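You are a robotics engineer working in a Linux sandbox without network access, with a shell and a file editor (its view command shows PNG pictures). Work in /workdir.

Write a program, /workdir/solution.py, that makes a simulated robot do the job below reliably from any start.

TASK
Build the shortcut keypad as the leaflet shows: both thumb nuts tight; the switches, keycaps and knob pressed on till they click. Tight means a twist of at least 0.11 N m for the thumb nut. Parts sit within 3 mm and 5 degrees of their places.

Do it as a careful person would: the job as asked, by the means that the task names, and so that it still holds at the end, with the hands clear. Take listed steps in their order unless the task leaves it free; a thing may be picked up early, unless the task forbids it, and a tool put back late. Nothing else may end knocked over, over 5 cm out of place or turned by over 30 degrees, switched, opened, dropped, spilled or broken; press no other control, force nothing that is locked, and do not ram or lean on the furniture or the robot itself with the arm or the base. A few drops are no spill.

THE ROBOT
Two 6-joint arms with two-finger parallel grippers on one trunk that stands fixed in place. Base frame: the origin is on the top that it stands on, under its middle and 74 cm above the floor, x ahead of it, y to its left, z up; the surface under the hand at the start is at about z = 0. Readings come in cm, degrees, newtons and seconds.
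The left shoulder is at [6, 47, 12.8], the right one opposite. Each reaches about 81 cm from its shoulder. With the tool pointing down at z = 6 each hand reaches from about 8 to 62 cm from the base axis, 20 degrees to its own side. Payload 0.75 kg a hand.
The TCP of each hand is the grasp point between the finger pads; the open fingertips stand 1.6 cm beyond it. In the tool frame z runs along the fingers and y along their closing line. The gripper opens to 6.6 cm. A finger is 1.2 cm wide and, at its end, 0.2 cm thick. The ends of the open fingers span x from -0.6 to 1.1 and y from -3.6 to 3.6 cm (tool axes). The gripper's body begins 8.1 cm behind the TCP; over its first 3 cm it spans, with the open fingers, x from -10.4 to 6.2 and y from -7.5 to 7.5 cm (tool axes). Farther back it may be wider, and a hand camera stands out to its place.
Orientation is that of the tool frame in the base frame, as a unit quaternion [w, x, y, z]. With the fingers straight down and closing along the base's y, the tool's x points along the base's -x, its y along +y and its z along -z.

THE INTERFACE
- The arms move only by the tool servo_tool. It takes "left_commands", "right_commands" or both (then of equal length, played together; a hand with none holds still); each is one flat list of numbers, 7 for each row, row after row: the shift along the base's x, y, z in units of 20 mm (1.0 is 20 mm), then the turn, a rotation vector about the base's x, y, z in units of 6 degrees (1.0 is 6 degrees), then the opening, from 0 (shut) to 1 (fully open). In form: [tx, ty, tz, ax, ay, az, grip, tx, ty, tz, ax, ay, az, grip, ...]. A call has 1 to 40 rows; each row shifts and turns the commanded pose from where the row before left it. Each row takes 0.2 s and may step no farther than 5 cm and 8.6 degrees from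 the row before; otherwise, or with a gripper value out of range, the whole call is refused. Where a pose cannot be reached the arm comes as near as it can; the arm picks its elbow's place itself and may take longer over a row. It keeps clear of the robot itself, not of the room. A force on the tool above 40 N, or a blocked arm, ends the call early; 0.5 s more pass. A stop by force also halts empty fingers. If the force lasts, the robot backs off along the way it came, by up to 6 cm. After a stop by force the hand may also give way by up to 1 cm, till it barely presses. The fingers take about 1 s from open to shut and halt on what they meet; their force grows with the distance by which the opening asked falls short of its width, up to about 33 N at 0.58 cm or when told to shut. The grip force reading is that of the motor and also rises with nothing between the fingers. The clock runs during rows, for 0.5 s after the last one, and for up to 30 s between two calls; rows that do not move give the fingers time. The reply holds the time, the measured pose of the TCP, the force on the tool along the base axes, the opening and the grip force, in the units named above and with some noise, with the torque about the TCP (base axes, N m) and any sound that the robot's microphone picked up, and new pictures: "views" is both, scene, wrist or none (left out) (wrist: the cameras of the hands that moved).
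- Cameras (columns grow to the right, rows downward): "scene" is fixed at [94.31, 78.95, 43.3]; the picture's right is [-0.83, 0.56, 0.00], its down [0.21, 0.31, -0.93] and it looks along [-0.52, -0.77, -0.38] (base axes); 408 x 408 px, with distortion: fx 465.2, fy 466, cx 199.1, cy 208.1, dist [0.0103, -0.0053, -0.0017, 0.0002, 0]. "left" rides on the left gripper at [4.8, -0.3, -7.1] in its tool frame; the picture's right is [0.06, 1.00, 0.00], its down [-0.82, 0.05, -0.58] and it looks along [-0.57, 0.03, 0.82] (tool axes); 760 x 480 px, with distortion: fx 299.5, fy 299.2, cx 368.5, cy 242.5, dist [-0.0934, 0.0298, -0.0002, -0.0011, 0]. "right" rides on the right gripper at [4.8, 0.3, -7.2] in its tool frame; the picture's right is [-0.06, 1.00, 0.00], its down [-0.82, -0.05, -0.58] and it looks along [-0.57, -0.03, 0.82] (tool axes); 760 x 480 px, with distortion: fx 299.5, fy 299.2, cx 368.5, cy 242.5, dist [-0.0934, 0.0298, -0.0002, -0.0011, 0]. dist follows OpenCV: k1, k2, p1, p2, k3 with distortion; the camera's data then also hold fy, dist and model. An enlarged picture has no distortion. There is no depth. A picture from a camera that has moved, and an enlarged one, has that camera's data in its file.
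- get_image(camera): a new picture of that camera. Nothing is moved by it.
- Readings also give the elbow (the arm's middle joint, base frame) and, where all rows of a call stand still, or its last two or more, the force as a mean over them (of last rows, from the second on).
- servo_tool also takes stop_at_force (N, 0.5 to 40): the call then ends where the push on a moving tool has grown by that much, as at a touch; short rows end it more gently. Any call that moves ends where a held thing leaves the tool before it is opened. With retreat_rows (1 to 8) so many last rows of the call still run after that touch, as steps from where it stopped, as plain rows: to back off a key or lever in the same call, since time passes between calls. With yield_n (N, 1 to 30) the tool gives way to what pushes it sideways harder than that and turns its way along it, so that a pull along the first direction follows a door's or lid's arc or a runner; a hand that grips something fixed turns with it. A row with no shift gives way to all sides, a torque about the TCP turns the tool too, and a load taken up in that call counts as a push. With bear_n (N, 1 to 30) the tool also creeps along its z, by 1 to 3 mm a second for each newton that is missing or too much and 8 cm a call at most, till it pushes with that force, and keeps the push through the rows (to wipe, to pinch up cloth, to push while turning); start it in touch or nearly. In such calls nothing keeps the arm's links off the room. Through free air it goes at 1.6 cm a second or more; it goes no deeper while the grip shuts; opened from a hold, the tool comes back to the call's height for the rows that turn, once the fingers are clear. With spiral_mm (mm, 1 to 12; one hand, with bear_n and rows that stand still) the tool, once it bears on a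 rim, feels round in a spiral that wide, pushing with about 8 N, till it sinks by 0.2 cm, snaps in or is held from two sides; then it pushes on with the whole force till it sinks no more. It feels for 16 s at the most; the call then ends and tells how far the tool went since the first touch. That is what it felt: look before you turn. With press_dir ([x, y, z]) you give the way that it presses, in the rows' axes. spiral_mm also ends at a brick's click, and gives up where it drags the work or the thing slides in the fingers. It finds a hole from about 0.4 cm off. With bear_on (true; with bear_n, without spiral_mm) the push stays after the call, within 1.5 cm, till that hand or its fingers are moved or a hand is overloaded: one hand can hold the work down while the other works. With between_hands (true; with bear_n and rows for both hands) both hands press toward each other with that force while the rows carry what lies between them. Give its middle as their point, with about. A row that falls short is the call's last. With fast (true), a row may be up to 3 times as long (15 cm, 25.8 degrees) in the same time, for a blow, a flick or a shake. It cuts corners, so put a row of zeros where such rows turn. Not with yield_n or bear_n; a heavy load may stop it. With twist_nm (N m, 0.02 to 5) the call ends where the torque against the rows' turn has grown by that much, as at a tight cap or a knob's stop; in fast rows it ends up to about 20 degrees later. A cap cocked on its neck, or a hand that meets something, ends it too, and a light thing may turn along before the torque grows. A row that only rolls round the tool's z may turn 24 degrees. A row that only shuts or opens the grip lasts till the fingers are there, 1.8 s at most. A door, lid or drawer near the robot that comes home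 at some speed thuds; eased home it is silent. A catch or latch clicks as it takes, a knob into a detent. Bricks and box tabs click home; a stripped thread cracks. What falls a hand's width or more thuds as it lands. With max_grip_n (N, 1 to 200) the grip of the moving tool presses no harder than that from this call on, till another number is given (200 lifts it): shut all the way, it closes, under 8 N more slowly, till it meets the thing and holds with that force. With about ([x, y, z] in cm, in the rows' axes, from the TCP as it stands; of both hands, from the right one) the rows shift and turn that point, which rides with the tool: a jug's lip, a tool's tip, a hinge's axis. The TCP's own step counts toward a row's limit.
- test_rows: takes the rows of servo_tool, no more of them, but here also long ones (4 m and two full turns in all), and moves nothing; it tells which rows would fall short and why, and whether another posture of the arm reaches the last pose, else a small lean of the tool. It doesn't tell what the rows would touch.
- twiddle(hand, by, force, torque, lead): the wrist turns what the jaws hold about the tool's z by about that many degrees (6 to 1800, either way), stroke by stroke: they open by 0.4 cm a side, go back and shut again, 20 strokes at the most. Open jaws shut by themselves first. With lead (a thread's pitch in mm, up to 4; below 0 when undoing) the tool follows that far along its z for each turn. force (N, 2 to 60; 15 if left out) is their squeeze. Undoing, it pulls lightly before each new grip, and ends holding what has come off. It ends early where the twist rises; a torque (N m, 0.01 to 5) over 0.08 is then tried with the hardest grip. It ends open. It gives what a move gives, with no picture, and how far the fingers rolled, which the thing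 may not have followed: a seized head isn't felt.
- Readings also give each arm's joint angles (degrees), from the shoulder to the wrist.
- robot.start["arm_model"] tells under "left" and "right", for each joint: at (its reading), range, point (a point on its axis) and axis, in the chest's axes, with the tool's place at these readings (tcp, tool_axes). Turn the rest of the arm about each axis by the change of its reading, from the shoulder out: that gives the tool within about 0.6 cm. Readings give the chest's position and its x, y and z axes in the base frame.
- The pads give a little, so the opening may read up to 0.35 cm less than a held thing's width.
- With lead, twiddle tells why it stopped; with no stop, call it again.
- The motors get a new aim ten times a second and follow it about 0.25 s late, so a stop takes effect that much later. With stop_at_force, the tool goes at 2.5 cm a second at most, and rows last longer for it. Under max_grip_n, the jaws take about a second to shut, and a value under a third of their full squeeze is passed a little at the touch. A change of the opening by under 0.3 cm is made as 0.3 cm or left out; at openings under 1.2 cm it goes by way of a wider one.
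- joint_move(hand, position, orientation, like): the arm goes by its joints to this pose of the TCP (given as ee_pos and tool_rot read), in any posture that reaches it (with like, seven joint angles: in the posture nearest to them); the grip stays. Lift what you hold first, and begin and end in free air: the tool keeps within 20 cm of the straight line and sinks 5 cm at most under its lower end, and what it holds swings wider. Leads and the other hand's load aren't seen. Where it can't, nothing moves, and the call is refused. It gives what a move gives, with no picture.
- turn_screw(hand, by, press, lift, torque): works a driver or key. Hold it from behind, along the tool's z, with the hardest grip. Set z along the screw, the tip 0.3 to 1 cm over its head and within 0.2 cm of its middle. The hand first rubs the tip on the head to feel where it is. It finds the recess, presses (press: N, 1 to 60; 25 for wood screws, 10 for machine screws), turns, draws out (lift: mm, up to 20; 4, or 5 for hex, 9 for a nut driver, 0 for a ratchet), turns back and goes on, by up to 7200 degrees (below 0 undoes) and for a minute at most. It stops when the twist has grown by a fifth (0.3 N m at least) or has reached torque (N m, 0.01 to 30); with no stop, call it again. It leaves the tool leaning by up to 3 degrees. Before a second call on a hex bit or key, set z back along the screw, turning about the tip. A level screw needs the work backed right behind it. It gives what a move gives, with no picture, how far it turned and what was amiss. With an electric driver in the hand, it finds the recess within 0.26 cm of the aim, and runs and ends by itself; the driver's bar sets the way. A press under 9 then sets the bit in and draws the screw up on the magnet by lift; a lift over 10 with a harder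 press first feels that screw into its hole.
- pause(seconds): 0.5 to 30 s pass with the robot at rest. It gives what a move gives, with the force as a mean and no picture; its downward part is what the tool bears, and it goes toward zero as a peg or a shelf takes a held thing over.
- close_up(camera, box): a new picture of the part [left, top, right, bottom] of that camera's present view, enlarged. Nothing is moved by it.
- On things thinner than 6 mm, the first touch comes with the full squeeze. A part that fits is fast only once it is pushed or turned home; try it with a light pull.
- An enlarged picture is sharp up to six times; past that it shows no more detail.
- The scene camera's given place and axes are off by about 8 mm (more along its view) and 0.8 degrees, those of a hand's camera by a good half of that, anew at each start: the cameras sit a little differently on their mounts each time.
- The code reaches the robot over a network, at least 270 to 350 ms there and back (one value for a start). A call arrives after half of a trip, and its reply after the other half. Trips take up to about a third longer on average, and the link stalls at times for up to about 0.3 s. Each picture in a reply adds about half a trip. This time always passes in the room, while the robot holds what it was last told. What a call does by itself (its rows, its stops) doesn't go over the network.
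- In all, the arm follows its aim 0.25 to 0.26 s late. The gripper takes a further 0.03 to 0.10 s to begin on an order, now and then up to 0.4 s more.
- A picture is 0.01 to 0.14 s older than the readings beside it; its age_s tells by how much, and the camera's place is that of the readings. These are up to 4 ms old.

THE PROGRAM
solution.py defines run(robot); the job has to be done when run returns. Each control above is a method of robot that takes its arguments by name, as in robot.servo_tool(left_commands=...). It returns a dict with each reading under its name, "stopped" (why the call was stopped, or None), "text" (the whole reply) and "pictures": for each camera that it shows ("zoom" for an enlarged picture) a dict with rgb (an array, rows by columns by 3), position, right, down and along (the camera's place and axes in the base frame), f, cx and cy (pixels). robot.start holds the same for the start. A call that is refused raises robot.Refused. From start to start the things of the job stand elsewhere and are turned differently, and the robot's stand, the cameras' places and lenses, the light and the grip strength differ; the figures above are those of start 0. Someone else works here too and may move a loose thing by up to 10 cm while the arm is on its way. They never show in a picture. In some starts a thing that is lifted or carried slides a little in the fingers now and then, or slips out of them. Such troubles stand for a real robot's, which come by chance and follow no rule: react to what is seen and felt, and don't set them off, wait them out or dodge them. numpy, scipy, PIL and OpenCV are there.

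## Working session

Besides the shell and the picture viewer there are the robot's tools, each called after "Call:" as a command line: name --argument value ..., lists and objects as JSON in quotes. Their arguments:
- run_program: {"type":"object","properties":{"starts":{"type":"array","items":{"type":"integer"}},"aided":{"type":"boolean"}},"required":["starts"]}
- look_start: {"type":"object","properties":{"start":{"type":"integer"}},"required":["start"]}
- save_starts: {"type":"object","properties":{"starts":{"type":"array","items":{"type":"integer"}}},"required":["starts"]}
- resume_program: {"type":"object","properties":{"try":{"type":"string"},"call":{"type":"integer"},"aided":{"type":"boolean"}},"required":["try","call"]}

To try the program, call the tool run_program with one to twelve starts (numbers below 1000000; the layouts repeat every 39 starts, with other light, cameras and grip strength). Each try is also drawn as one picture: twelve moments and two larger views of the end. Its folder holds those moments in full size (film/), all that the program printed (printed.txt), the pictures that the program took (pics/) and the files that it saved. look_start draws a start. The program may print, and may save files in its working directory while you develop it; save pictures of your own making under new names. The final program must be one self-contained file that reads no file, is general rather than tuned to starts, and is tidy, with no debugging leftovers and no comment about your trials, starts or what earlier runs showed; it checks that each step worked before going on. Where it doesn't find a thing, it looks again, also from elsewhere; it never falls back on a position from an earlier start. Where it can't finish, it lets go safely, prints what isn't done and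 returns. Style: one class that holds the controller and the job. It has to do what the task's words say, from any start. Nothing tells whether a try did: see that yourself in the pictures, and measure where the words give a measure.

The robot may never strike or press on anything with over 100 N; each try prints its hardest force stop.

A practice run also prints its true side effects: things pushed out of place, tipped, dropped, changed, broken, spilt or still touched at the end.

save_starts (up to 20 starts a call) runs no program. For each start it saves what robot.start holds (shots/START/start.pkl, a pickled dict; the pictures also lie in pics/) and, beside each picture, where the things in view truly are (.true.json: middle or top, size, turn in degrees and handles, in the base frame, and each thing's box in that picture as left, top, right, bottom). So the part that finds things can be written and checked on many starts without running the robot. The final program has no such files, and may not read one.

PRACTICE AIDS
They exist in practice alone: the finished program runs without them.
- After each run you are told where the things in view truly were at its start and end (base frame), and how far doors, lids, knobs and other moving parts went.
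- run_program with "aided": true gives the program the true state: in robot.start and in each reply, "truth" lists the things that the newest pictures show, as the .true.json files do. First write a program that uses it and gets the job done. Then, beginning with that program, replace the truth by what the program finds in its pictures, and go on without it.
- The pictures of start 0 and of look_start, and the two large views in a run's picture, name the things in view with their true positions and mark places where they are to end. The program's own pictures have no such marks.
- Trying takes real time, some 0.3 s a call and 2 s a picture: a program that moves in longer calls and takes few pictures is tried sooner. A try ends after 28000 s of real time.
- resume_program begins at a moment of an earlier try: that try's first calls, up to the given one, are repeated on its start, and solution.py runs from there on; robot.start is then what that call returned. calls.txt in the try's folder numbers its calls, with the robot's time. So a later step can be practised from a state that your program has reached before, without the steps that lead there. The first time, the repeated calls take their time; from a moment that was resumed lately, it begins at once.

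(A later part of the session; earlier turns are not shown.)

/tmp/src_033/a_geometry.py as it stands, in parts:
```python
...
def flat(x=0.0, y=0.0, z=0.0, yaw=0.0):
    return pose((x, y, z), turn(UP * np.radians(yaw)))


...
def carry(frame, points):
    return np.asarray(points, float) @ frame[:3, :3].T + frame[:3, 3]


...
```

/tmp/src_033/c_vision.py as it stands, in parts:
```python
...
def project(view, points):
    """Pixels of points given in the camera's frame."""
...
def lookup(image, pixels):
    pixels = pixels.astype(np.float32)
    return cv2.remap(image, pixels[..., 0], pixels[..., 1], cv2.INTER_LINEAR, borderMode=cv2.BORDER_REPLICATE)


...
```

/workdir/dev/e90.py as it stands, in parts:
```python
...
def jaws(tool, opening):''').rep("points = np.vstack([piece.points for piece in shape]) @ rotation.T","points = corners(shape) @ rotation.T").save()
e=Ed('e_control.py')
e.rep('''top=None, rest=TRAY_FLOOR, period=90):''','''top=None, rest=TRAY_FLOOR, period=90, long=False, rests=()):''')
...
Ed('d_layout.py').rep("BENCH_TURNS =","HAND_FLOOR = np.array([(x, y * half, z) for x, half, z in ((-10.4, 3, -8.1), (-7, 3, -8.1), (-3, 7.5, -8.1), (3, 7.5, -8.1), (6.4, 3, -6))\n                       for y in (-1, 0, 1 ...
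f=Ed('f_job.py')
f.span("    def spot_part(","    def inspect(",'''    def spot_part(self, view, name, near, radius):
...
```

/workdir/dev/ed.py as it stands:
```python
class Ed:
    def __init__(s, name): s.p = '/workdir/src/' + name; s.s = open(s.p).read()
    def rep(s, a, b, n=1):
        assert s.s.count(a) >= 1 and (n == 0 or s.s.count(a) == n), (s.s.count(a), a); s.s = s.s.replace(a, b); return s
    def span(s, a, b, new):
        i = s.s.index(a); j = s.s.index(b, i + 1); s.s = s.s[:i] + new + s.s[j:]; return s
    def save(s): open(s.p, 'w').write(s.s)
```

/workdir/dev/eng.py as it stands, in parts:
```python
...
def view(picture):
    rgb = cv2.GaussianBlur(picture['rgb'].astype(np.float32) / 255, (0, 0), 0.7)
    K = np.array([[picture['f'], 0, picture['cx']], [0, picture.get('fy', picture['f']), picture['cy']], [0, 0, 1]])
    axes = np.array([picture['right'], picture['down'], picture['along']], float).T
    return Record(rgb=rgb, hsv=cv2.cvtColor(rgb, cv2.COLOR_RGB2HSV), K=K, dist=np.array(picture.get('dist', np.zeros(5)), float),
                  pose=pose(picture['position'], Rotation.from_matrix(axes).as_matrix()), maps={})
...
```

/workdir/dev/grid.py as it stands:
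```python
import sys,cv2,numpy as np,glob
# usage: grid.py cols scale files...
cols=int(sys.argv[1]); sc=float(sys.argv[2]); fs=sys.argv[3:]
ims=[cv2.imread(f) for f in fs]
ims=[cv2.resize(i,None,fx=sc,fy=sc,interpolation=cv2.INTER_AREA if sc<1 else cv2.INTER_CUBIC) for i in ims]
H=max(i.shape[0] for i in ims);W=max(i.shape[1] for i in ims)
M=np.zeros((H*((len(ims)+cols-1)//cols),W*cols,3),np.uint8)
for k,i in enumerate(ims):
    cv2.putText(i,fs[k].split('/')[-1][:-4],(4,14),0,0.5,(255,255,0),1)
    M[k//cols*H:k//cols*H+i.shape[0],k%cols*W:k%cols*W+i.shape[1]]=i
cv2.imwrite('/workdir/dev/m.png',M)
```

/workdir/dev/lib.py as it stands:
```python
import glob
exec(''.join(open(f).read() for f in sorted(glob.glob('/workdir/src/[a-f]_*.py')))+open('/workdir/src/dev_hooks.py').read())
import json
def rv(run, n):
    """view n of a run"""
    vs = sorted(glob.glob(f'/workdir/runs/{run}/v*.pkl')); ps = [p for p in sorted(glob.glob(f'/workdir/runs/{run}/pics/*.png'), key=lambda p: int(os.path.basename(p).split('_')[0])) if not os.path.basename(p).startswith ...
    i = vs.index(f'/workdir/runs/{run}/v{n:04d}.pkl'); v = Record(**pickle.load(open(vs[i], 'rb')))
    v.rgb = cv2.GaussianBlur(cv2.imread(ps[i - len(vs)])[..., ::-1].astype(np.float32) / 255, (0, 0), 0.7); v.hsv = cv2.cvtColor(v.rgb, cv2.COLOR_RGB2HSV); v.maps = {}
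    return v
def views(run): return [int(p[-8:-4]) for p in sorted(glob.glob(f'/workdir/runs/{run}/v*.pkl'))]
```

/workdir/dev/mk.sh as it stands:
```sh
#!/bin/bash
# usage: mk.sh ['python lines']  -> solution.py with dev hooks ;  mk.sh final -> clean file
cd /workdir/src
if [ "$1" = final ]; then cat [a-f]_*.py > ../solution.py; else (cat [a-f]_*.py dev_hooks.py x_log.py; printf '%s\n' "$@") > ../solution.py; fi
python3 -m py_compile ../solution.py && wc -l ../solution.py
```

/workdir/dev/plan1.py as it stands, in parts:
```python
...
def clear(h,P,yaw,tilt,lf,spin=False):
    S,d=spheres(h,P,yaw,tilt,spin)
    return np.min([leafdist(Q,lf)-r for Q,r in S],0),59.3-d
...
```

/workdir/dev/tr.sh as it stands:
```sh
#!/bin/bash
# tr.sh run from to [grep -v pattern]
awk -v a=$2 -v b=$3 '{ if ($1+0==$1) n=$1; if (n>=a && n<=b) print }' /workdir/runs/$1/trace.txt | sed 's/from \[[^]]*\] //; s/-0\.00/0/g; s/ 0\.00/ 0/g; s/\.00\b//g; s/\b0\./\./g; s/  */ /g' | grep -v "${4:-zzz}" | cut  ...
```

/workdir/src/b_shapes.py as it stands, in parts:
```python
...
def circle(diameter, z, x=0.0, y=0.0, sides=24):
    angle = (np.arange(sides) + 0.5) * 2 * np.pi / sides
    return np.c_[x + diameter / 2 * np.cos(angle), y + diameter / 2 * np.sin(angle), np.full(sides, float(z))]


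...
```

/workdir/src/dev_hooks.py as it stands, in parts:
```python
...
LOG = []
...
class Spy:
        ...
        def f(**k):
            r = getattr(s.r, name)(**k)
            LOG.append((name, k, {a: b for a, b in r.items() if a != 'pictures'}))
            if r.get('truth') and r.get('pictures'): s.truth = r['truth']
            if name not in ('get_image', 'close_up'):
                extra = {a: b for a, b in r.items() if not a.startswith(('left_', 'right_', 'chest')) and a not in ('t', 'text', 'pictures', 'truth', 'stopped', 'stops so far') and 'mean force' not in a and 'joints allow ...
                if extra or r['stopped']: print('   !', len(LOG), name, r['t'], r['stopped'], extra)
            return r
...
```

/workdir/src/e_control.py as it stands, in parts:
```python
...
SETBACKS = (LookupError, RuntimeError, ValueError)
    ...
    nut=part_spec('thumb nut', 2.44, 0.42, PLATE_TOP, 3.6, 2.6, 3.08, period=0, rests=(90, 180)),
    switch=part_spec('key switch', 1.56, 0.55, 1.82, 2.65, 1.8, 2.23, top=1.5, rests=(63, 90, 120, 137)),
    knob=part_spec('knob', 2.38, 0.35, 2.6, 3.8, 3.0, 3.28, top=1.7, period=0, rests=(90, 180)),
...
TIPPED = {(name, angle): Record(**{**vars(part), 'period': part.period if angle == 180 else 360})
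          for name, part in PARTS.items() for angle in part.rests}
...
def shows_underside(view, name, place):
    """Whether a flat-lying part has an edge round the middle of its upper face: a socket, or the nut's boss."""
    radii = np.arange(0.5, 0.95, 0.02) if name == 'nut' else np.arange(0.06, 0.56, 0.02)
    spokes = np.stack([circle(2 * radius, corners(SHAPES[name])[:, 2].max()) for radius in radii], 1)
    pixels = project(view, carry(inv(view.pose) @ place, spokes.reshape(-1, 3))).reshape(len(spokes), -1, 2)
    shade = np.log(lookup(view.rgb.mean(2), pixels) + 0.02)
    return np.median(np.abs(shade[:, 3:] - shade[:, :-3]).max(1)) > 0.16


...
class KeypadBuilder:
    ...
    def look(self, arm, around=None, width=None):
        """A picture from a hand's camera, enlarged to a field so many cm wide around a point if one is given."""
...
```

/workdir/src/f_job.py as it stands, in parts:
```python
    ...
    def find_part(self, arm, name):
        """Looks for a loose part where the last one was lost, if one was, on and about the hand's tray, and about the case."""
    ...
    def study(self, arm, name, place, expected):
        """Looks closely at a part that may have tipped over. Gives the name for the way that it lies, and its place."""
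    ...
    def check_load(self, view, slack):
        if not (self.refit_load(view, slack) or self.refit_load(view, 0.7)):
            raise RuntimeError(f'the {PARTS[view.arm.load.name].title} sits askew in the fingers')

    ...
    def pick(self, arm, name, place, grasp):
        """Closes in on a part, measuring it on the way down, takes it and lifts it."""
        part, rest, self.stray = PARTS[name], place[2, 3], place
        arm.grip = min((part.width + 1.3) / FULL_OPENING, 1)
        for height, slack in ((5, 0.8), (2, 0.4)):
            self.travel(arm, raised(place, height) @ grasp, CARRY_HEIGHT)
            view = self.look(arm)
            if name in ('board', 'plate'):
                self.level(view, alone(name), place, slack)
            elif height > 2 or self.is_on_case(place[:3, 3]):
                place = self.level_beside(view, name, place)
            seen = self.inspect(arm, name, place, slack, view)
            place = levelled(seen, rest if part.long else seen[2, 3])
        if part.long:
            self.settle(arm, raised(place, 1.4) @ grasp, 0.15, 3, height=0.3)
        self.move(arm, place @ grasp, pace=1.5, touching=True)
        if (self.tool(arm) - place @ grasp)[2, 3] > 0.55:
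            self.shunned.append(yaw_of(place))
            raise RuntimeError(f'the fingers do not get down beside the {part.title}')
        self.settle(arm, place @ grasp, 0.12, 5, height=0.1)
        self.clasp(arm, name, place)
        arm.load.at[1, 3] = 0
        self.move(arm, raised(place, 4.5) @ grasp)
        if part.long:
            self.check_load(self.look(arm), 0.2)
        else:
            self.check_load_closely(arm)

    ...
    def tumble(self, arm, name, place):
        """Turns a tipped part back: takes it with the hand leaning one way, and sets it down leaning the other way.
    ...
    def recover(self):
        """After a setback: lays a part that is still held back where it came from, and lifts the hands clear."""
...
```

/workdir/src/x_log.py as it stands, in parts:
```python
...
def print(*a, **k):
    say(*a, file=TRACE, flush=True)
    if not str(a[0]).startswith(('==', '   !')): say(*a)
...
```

```bash
cd /workdir; W=190 dev/tr.sh 035_start75 108 119; W=190 dev/tr.sh 035_start76 46 58 | grep -v "fit switch@" ; cd dev; python3 grid.py 3 0.8 ../runs/035_start75/v0116.jpg ../runs/035_start75/v0117.jpg ../runs/035_start75/v0253.jpg ../runs/035_start76/v0047.jpg ../runs/035_start76/v0057.jpg ../runs/035_start76/v0053.jpg; ls ../runs/035_start75/v011*.jpg ../runs/035_start76/v005*.jpg
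```

```text
 108 294.1 . fit green [42.38 26.97 .45 .41 -.07 -84.29] share .99 n 279 true [42.7, 26.5, 1.0] 93.0 0 d [-.32 .47]
 109 297.4 > mv l [42.48 25.93 2.10 31.84 3.19 -84.29] err [.16 .09 .07 -.63 -.91 -.55] F [-.6, -.5, 3.0] sp 9.8
 114 307.6 > st l [42.48 25.93 2.10 31.84 3.19 -84.29] True (1.6 1.0 -.2 -.6) (-1.0 1.3 -.1 -.3) (-2.3 1.1 -.3 -.3) (-1.6 2.7 -.2 -.1) (-1.1 1.9 -.4 .1) F [-2.5, 2.4, -2.2] sp 9.8
 115 309.0 clasp green 1.74 F [-2.7, 2.6, -.5]
 116 311.4 > mv l [42.48 25.93 6.60 31.84 3.19 -84.29] err [-.05 .07 .40 -.49 -.66 -.22] F [.7, .8, .7] sp 9.1 load z 5.37
 117 311.4 . held green False share .38 n 176 moved [0 .01 .05 -.03 .20 .43] at [42.37 26.86 5.37 .28 -.35 -84.47] true [42.7, 26.4, 5.9] 94.0 1 d [-.33 .46]
 117 311.4 . held green False share .33 n 122 moved [-.01 -.02 .05 .06 .43 .41] at [42.37 26.86 5.37 .28 -.35 -84.47] true [42.7, 26.4, 5.9] 94.0 1 d [-.33 .46]
Setback 117 green the green keycap sits askew in the fingers
 117 311.4 recover
 117 311.4 set_down left [42.38 26.97 .45 0 0 -84.29]
 118 314.6 > mv l [42.45 26.12 2.79 31.07 2.88 -84.25] err [.01 -.15 -.09 -.33 -.20 .02] F [.9, -1.1, -1.3] sp 10.1 load z 1.06
 46 138.3 . fit tray [53.37 19.48 .36 .08 .28 78.24] share .76 n 68 true [53.2, 19.2, .6] 77.0 0 d [.17 .28]
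 46 138.3 . level [53.40 19.47 0 0 0 78.24] twist [-2.66 -2.04 -2.26] lift .05
 46 138.3 . fit switch [52.92 22.46 .41 .06 -.06 78.66] share .49 n 41 true [52.7, 22.3, 1.3] 164.0 49 d [.22 .16]
 46 138.3 . fit switch [52.90 22.45 .44 .05 -.03 157.57] share .30 n 28 true [52.7, 22.3, 1.3] 164.0 49 d [.20 .15]
 46 138.3 spot_part view switch [52.09 22.29 .45] 2.50 -> [52.96 22.50 .45 0 0 74.55]
 47 138.3 . fit switch [52.95 22.47 .35 .03 -.88 81] share .19 n 81 true [52.7, 22.3, 1.3] 164.0 49 d [.25 .17]
 47 138.3 . fit switch [52.94 22.44 .42 .50 -.82 82.34] share .18 n 83 true [52.7, 22.3, 1.3] 164.0 49 d [.24 .14]
 47 138.3 study left switch [52.09 22.29 .45 0 0 55.69] [-.28 -.96 0] -> ..
STUDY 47 1 ('switch', 120) true [52.7, 22.3, 1.3] 164.0 49 d [.22 -.13]
 47 138.3 tumble left (switch,120) [52.92 22.17 .11 0 0 73.58]
 47 138.3 pick left (switch,120) [52.92 22.17 .11 0 0 73.58] [.27 0 2.02 0 28 180]
 48 151.7 > mv l [53 22.43 7.14 -26.86 7.91 -106.42] err [.01 .20 .06 .12 .10 .04] F [-3.7, 1.3, -1.2] sp 5.9
 49 151.7 . fit tray [52.31 19.28 -.44 .08 .47 76.51] share .93 n 75 true [53.2, 19.2, .6] 77.0 0 d [-.89 .08]
 49 151.7 . level [52.37 19.27 0 0 0 76.51] twist [-2.51 -2.49 -2.27] lift .50
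 51 155.5 > mv l [52.26 22.15 4.24 -27.04 7.28 -105.08] err [-.11 .09 .04 -.16 -.13 .18] F [8.1, -2.3, .4] sp 7.3
 54 159.2 > mv l [52.27 22.11 2.31 -27 7.40 -105.33] err [-.06 -.02 .09 -.07 .04 .13] F [-10.3, 3.7, 1.4] sp 7.5
 54 159.2 > st l [52.27 22.11 2.31 -27 7.40 -105.33] True F [-10.3, 3.7, 1.4] sp 7.5
 55 160.6 clasp ('switch', 120) 1.45 F [-11.6, 3.3, 1.2]
 56 163.1 > mv l [52.27 22.11 6.81 -27 7.40 -105.33] err [-.18 .04 -.26 .10 .12 -.08] F [1.3, -.5, -1.8] sp 6.7 load z 4.43
 57 163.1 . held ('switch', 120) False share .27 n 62 moved [.08 0 -.02 .08 .03 .27] at [52.03 21.94 4.43 .19 .17 74.78] true [52.4, 22.3, 5.5] 163.0 49 d [-.37 -.36]
 57 163.1 . held ('switch', 120) False share .27 n 56 moved [.08 0 -.02 .09 .04 .25] at [52.03 21.94 4.43 .19 .17 74.78] true [52.4, 22.3, 5.5] 163.0 49 d [-.37 -.36]
Setback 57 switch the key switch sits askew in the fingers
 57 163.1 recover
 57 163.1 set_down left [52.20 21.85 .28 0 0 74.67]
 58 166.3 > mv l [52.26 22.06 3.10 -27.06 7.44 -105.53] err [.17 .04 .14 .08 -.01 .33] F [-5.6, 1.6, -1.9] sp 7.4 load z 1.12
../runs/035_start75/v0117.jpg
../runs/035_start76/v0050.jpg
../runs/035_start76/v0052.jpg
../runs/035_start76/v0053.jpg
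../runs/035_start76/v0057.jpg[ WARN:0@0.011] global loadsave.cpp:275 findDecoder imread_('../runs/035_start75/v0116.jpg'): can't open/read file: check file path/integrity
Traceback (most recent call last):
  File "/workdir/dev/grid.py", line 5, in <module>
    ims=[cv2.resize(i,None,fx=sc,fy=sc,interpolation=cv2.INTER_AREA if sc<1 else cv2.INTER_CUBIC) for i in ims]
         ~~~~~~~~~~^^^^^^^^^^^^^^^^^^^^^^^^^^^^^^^^^^^^^^^^^^^^^^^^^^^^^^^^^^^^^^^^^^^^^^^^^^^^^^
cv2.error: OpenCV(4.12.0) /io/opencv/modules/imgproc/src/resize.cpp:4208: error: (-215:Assertion failed) !ssize.empty() in function 'resize'
```

```bash
cd /workdir/dev; python3 grid.py 3 0.8 ../runs/035_start75/v0117.jpg ../runs/035_start75/v0253.jpg ../runs/035_start76/v0047.jpg ../runs/035_start76/v0057.jpg ../runs/035_start76/v0053.jpg ../runs/035_start75/v0108.jpg
```

```text
(no output)
```

View /workdir/dev/m.png

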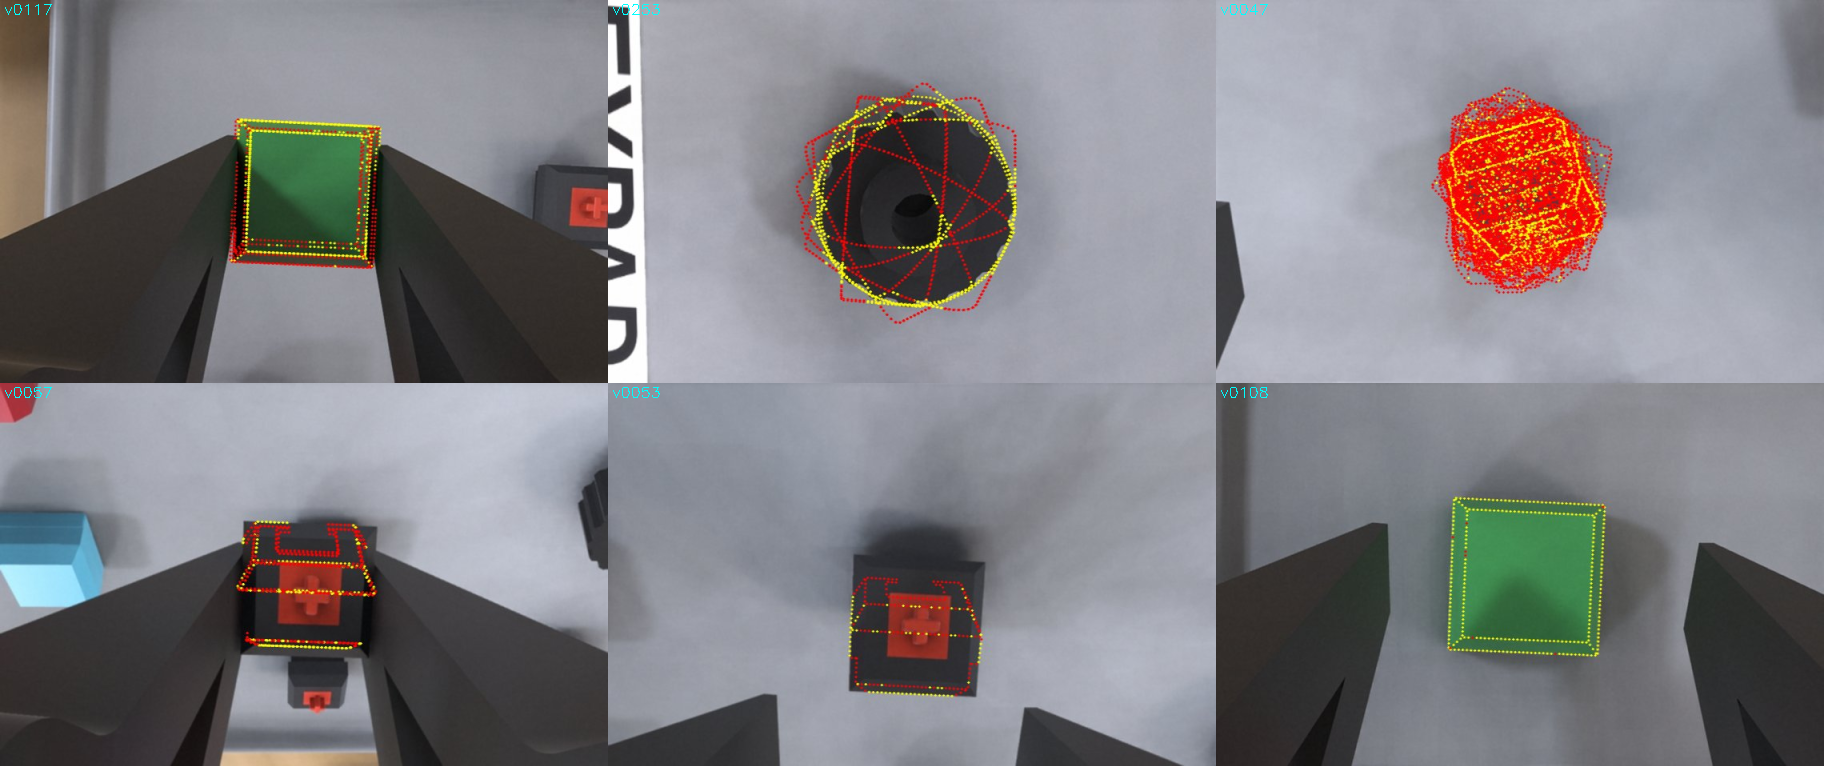

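```bash
cd /workdir/dev; cat > t58b.py <<'E'
from lib import *
import sys,re
def relief(view, place, height, radii, blur):
    rings = np.stack([circle(2 * radius, height) for radius in np.arange(*radii, 0.02)], 1)
    pixels = project(view, carry(place, rings.reshape(-1, 3))).reshape(len(rings), -1, 2)
    shade = np.log(lookup(cv2.GaussianBlur(view.rgb.mean(2),(0,0),blur), pixels) + 0.02)
    return np.percentile(np.abs(shade[:, 3:] - shade[:, :-3]).max(1),[50,70,85])
for p in sorted(glob.glob('/workdir/runs/03[345]*/')):
    run=p.split('/')[-2]; k=0
    for n in views(run):
        d=pickle.load(open(p+f'v{n:04d}.pkl','rb'))
        if d['lens'][0,0]<400 or d['arm'].load or not d['fits']: continue
        fs=[f for f in d['fits'] if f[0] in ('nut',)]
        if not fs or (run<'034' and k>0) or (run>'034' and len(d['fits'])<3): continue
        k+=1
        name,P,_=fs[0]
        v=rv(run,n); print(run,n,relief(v,P,1.4,(.5,.95),.01),relief(v,P,1.4,(.5,.95),1.5))
E
python3 t58b.py; grep -h "STUDY.* nut true.*180 d\|STUDY.*'nut', 90" ../runs/03[45]*/printed.txt
```

```text
033_start22 131 [0.03 0.03 0.04] [0.02 0.02 0.02]
033_start23 132 [0.03 0.03 0.03] [0.01 0.02 0.02]
033_start24 123 [0.02 0.02 0.02] [0.01 0.01 0.01]
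033_start25 240 [0.07 0.08 0.09] [0.04 0.04 0.04]
033_start26 130 [0.05 0.05 0.06] [0.02 0.03 0.03]
033_start28 118 [0.08 0.09 0.1 ] [0.04 0.05 0.06]
033_start29 138 [0.02 0.02 0.03] [0.01 0.02 0.02]
033_start30 116 [0.04 0.04 0.05] [0.02 0.02 0.03]
033_start31 109 [0.03 0.03 0.03] [0.02 0.02 0.02]
033_start32 123 [0.06 0.07 0.08] [0.03 0.04 0.05]
033_start33 129 [0.02 0.02 0.02] [0.01 0.01 0.01]
033_start34 141 [0.06 0.07 0.07] [0.03 0.04 0.04]
034_start40 126 [0.03 0.03 0.04] [0.02 0.02 0.03]
034_start40 151 [0.04 0.05 0.05] [0.02 0.03 0.03]
034_start40 174 [0.33 0.58 0.64] [0.27 0.5  0.57]
034_start40 196 [0.37 0.47 0.53] [0.33 0.43 0.47]
034_start61 124 [0.05 0.05 0.06] [0.03 0.03 0.03]
034_start61 147 [0.05 0.06 0.07] [0.03 0.03 0.04]
034_start61 171 [0.05 0.06 0.07] [0.03 0.03 0.03]
034_start64 125 [0.06 0.06 0.08] [0.03 0.04 0.04]
034_start64 151 [0.06 0.07 0.08] [0.03 0.04 0.04]
034_start64 173 [0.07 0.08 0.09] [0.04 0.05 0.05]
035_start43 213 [0.04 0.04 0.05] [0.02 0.03 0.03]
035_start43 236 [0.06 0.06 0.07] [0.04 0.04 0.04]
035_start43 260 [0.05 0.06 0.06] [0.03 0.03 0.04]
035_start75 183 [0.04 0.05 0.05] [0.02 0.03 0.03]
035_start75 205 [0.06 0.06 0.07] [0.03 0.04 0.04]
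035_start75 231 [0.25 0.61 0.72] [0.21 0.4  0.58]
035_start75 253 [0.13 0.17 0.37] [0.11 0.15 0.31]
035_start76 168 [0.03 0.04 0.04] [0.02 0.02 0.02]
035_start76 193 [0.14 0.25 0.37] [0.11 0.2  0.31]
035_start76 217 [0.04 0.04 0.05] [0.02 0.02 0.02]
035_start77 219 [0.04 0.04 0.04] [0.02 0.02 0.02]
035_start77 240 [0.04 0.05 0.05] [0.02 0.03 0.03]
035_start77 262 [0.04 0.05 0.05] [0.02 0.03 0.03]
STUDY 174 2 ('nut', 90) true [53.1, 22.5, 1.6] 146.0 90 d [-0.11 0.17]
STUDY 196 3 nut true [53.3, 22.8, 1.1] -145.0 180 d [-0.00 0.27]
STUDY 231 2 ('nut', 90) true [54.7, 18.7, 1.6] -27.0 90 d [0.10 0.21]
STUDY 253 3 nut true [54.8, 19.1, 1.1] -99.0 180 d [0.18 0.28]
STUDY 193 1 ('nut', 90) true [56.8, 17.6, 1.6] 134.0 90 d [-0.45 -0.12]
```

```bash
cd /workdir/dev; cat > /tmp/e1.py <<'E'
import sys; sys.path.insert(0,'/workdir/dev')
from ed import Ed
e=Ed('e_control.py').rep("rests=(63, 90, 120, 137)","rests=(49, 90, 145)")
e.rep("""    shade = np.log(lookup(view.rgb.mean(2), pixels) + 0.02)
    return np.median(np.abs(shade[:, 3:] - shade[:, :-3]).max(1)) > 0.16""","""    shade = np.log(lookup(cv2.GaussianBlur(view.rgb.mean(2), (0, 0), 1.5), pixels) + 0.02)
    return np.percentile(np.abs(shade[:, 3:] - shade[:, :-3]).max(1), 75) > 0.12""").save()
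Ed('f_job.py').rep("""            self.check_load(self.look(arm), 0.2)
        else:
""","""            self.check_load(self.look(arm), 0.2)
        elif name not in TIPPED:
""").save()
E
python3 /tmp/e1.py; cd ..; W=170 dev/tr.sh 033_start26 583 604 | grep -v "\. fit\|\. level"; ls runs/033_start26/state*
```

```text
 584 1095.4 is_seated left switch [1.80 0 0 0 0 0] 1.82 -> True
== state 584 before red 9 t 1095.4
 584 1095.4 bring_case 3
 584 1095.4 press_on red -5.40
 584 1095.4 find_part left red
 585 1101.0 > mv l [55.04 16.61 16.39 -16.38 -11.47 125] err [.11 .19 -.21 .26 .09 .05] F [7.6, -4.0, 2.8] sp 3.2
 586 1101.0 spot_part view red [53.87 18.38 .45] 22 -> [47.68 21.63 .45 0 0 82.92]
 586 1101.0 choose_grasp left red [47.68 21.63 .45 0 0 82.92] ([34.37 4.22 2.98 0 0 93.09],[34.37 4.22 6 0 0 93.09]) -> ([47.68 21.63 .45 0 0 82.92],[.33 0 1.85 0 0 0])
 586 1101.0 pick left red [47.68 21.63 .45 0 0 82.92] [.33 0 1.85 0 0 0]
 587 1105.7 > mv l [47.72 21.95 7.30 0 0 82.92] err [-.13 .17 -.24 .11 .46 .38] F [-2.1, 1.1, -1.4] sp 8.5
 590 1108.8 > mv l [47.73 22.06 4.23 0 0 82.51] err [.12 -.02 .15 -.44 -.22 -.09] F [-.1, .8, -1.1] sp 9.4
 593 1112.0 > mv l [47.71 21.97 2.23 0 0 82.19] err [0 .01 .08 -.27 -.07 .22] F [3.8, -2.0, 3.1] sp 9.8
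 593 1112.0 > st l [47.71 21.97 2.23 0 0 82.19] True F [3.8, -2.0, 3.1] sp 9.8
 594 1113.3 clasp red 1.75 F [2.9, -.4, 8.8]
 595 1115.7 > mv l [47.71 21.97 6.73 0 0 82.19] err [-.16 .08 -.22 .15 .13 -.11] F [-2.2, 1.3, -2.3] sp 8.7 load z 4.62
 596 1115.7 . held red True share .66 n 223 moved [0 .01 .01 -.09 .20 .15] at [47.49 21.73 4.63 .21 .14 82] true [47.5, 21.9, 5.2] 83.0 0 d [-.01 -.17]
 ! 597 servo_tool 1120.1 stopped in row 13 (left hand): the held thing left the tool; the commanded pose is now the measured one {'heard': 'thud', 'stopped in row 13 (lef
Setback with the red keycap: the left hand was stopped (stopped in row 13 (left hand): the held thing left the tool; the commanded pose is now the measured one).
 597 1120.1 recover
 597 1120.1 release left 2
 599 1123.9 > mv l [35.03 5.39 9.91 -.42 .09 92.55] err [.25 -.37 1.17 -1.12 -.65 .60] F [2.0, -2.8, -.8] sp 5.9
 600 1125.9 > mv l [35.28 5.02 11.08 -1.54 -.57 93.14] err [.05 .10 .03 .08 .08 0] F [3.0, -4.4, .6] sp 5.5
 600 1125.9 bring_case 3
 600 1125.9 press_on red -5.40
 600 1125.9 find_part left red
 601 1128.9 > mv l [35.07 3.02 16.39 -20 0 90] err [.18 .16 .05 .02 -.09 .04] F [3.9, -5.1, .9] sp 7.1
 602 1128.9 spot_part view red [35.07 5.17 2.30] 15 -> None
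 602 1128.9 spot_part view red [35.07 5.17 .20] 15 -> [40.12 7.95 0 0 0 112.89]
 602 1128.9 choose_grasp left red [40.12 7.95 0 0 0 112.89] ([34.37 4.22 2.98 0 0 93.09],[34.37 4.22 6 0 0 93.09]) -> ([40.12 7.95 0 0 0 -157.11],[.33 0 1.85 0 0 0])
 602 1128.9 pick left red [40.12 7.95 0 0 0 -157.11] [.33 0 1.85 0 0 0]
 604 1140.2 > mv l [39.82 7.83 6.85 0 0 -157.11] err [-.19 .34 -.05 .68 .10 .25] F [-2.8, 3.0, -1.2] sp 5.7
runs/033_start26/state015.pkl
runs/033_start26/state067.pkl
runs/033_start26/state092.pkl
runs/033_start26/state124.pkl
runs/033_start26/state1350.pkl
runs/033_start26/state265.pkl
runs/033_start26/state455.pkl
runs/033_start26/state487.pkl
runs/033_start26/state512.pkl
runs/033_start26/state539.pkl
runs/033_start26/state584.pkl
```

```bash
cd /workdir; cat > src/old/x_flip.py <<'E'
FLIP = []
_mount = KeypadBuilder.mount
def mount2(b, name, x, y):
    if len(b.mounted) == 0:
        k = int(round(KNOWN['keypad case'][0]['centre'][0] * 10)) % 9
        FLIP[:] = {0: ['red'], 1: ['switch'], 2: ['knob']}.get(k, []); print('flip', FLIP)
    if name in FLIP:
        FLIP.clear(); arm = b.left; b.stray, b.stray_seen, b.mirages, b.shunned = None, False, [], []
        try:
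            place = b.find_part(arm, name); b.vacant.append(inv(arm.tray) @ place); b.upset.add(name)
            e = b.tumble(arm, name, place)
            key, place = b.study(arm, name, b.find_part(arm, name), e)
            b.tumble(arm, key, place @ flat(yaw=180))
        except SETBACKS as s:
            print('flip failed', s); b.recover()
        print('flipped at', len(LOG))
    _mount(b, name, x, y)
KeypadBuilder.mount = mount2
E
dev/mk.sh "$(cat src/old/x_flip.py)"
```

```text
1831 ../solution.py
```

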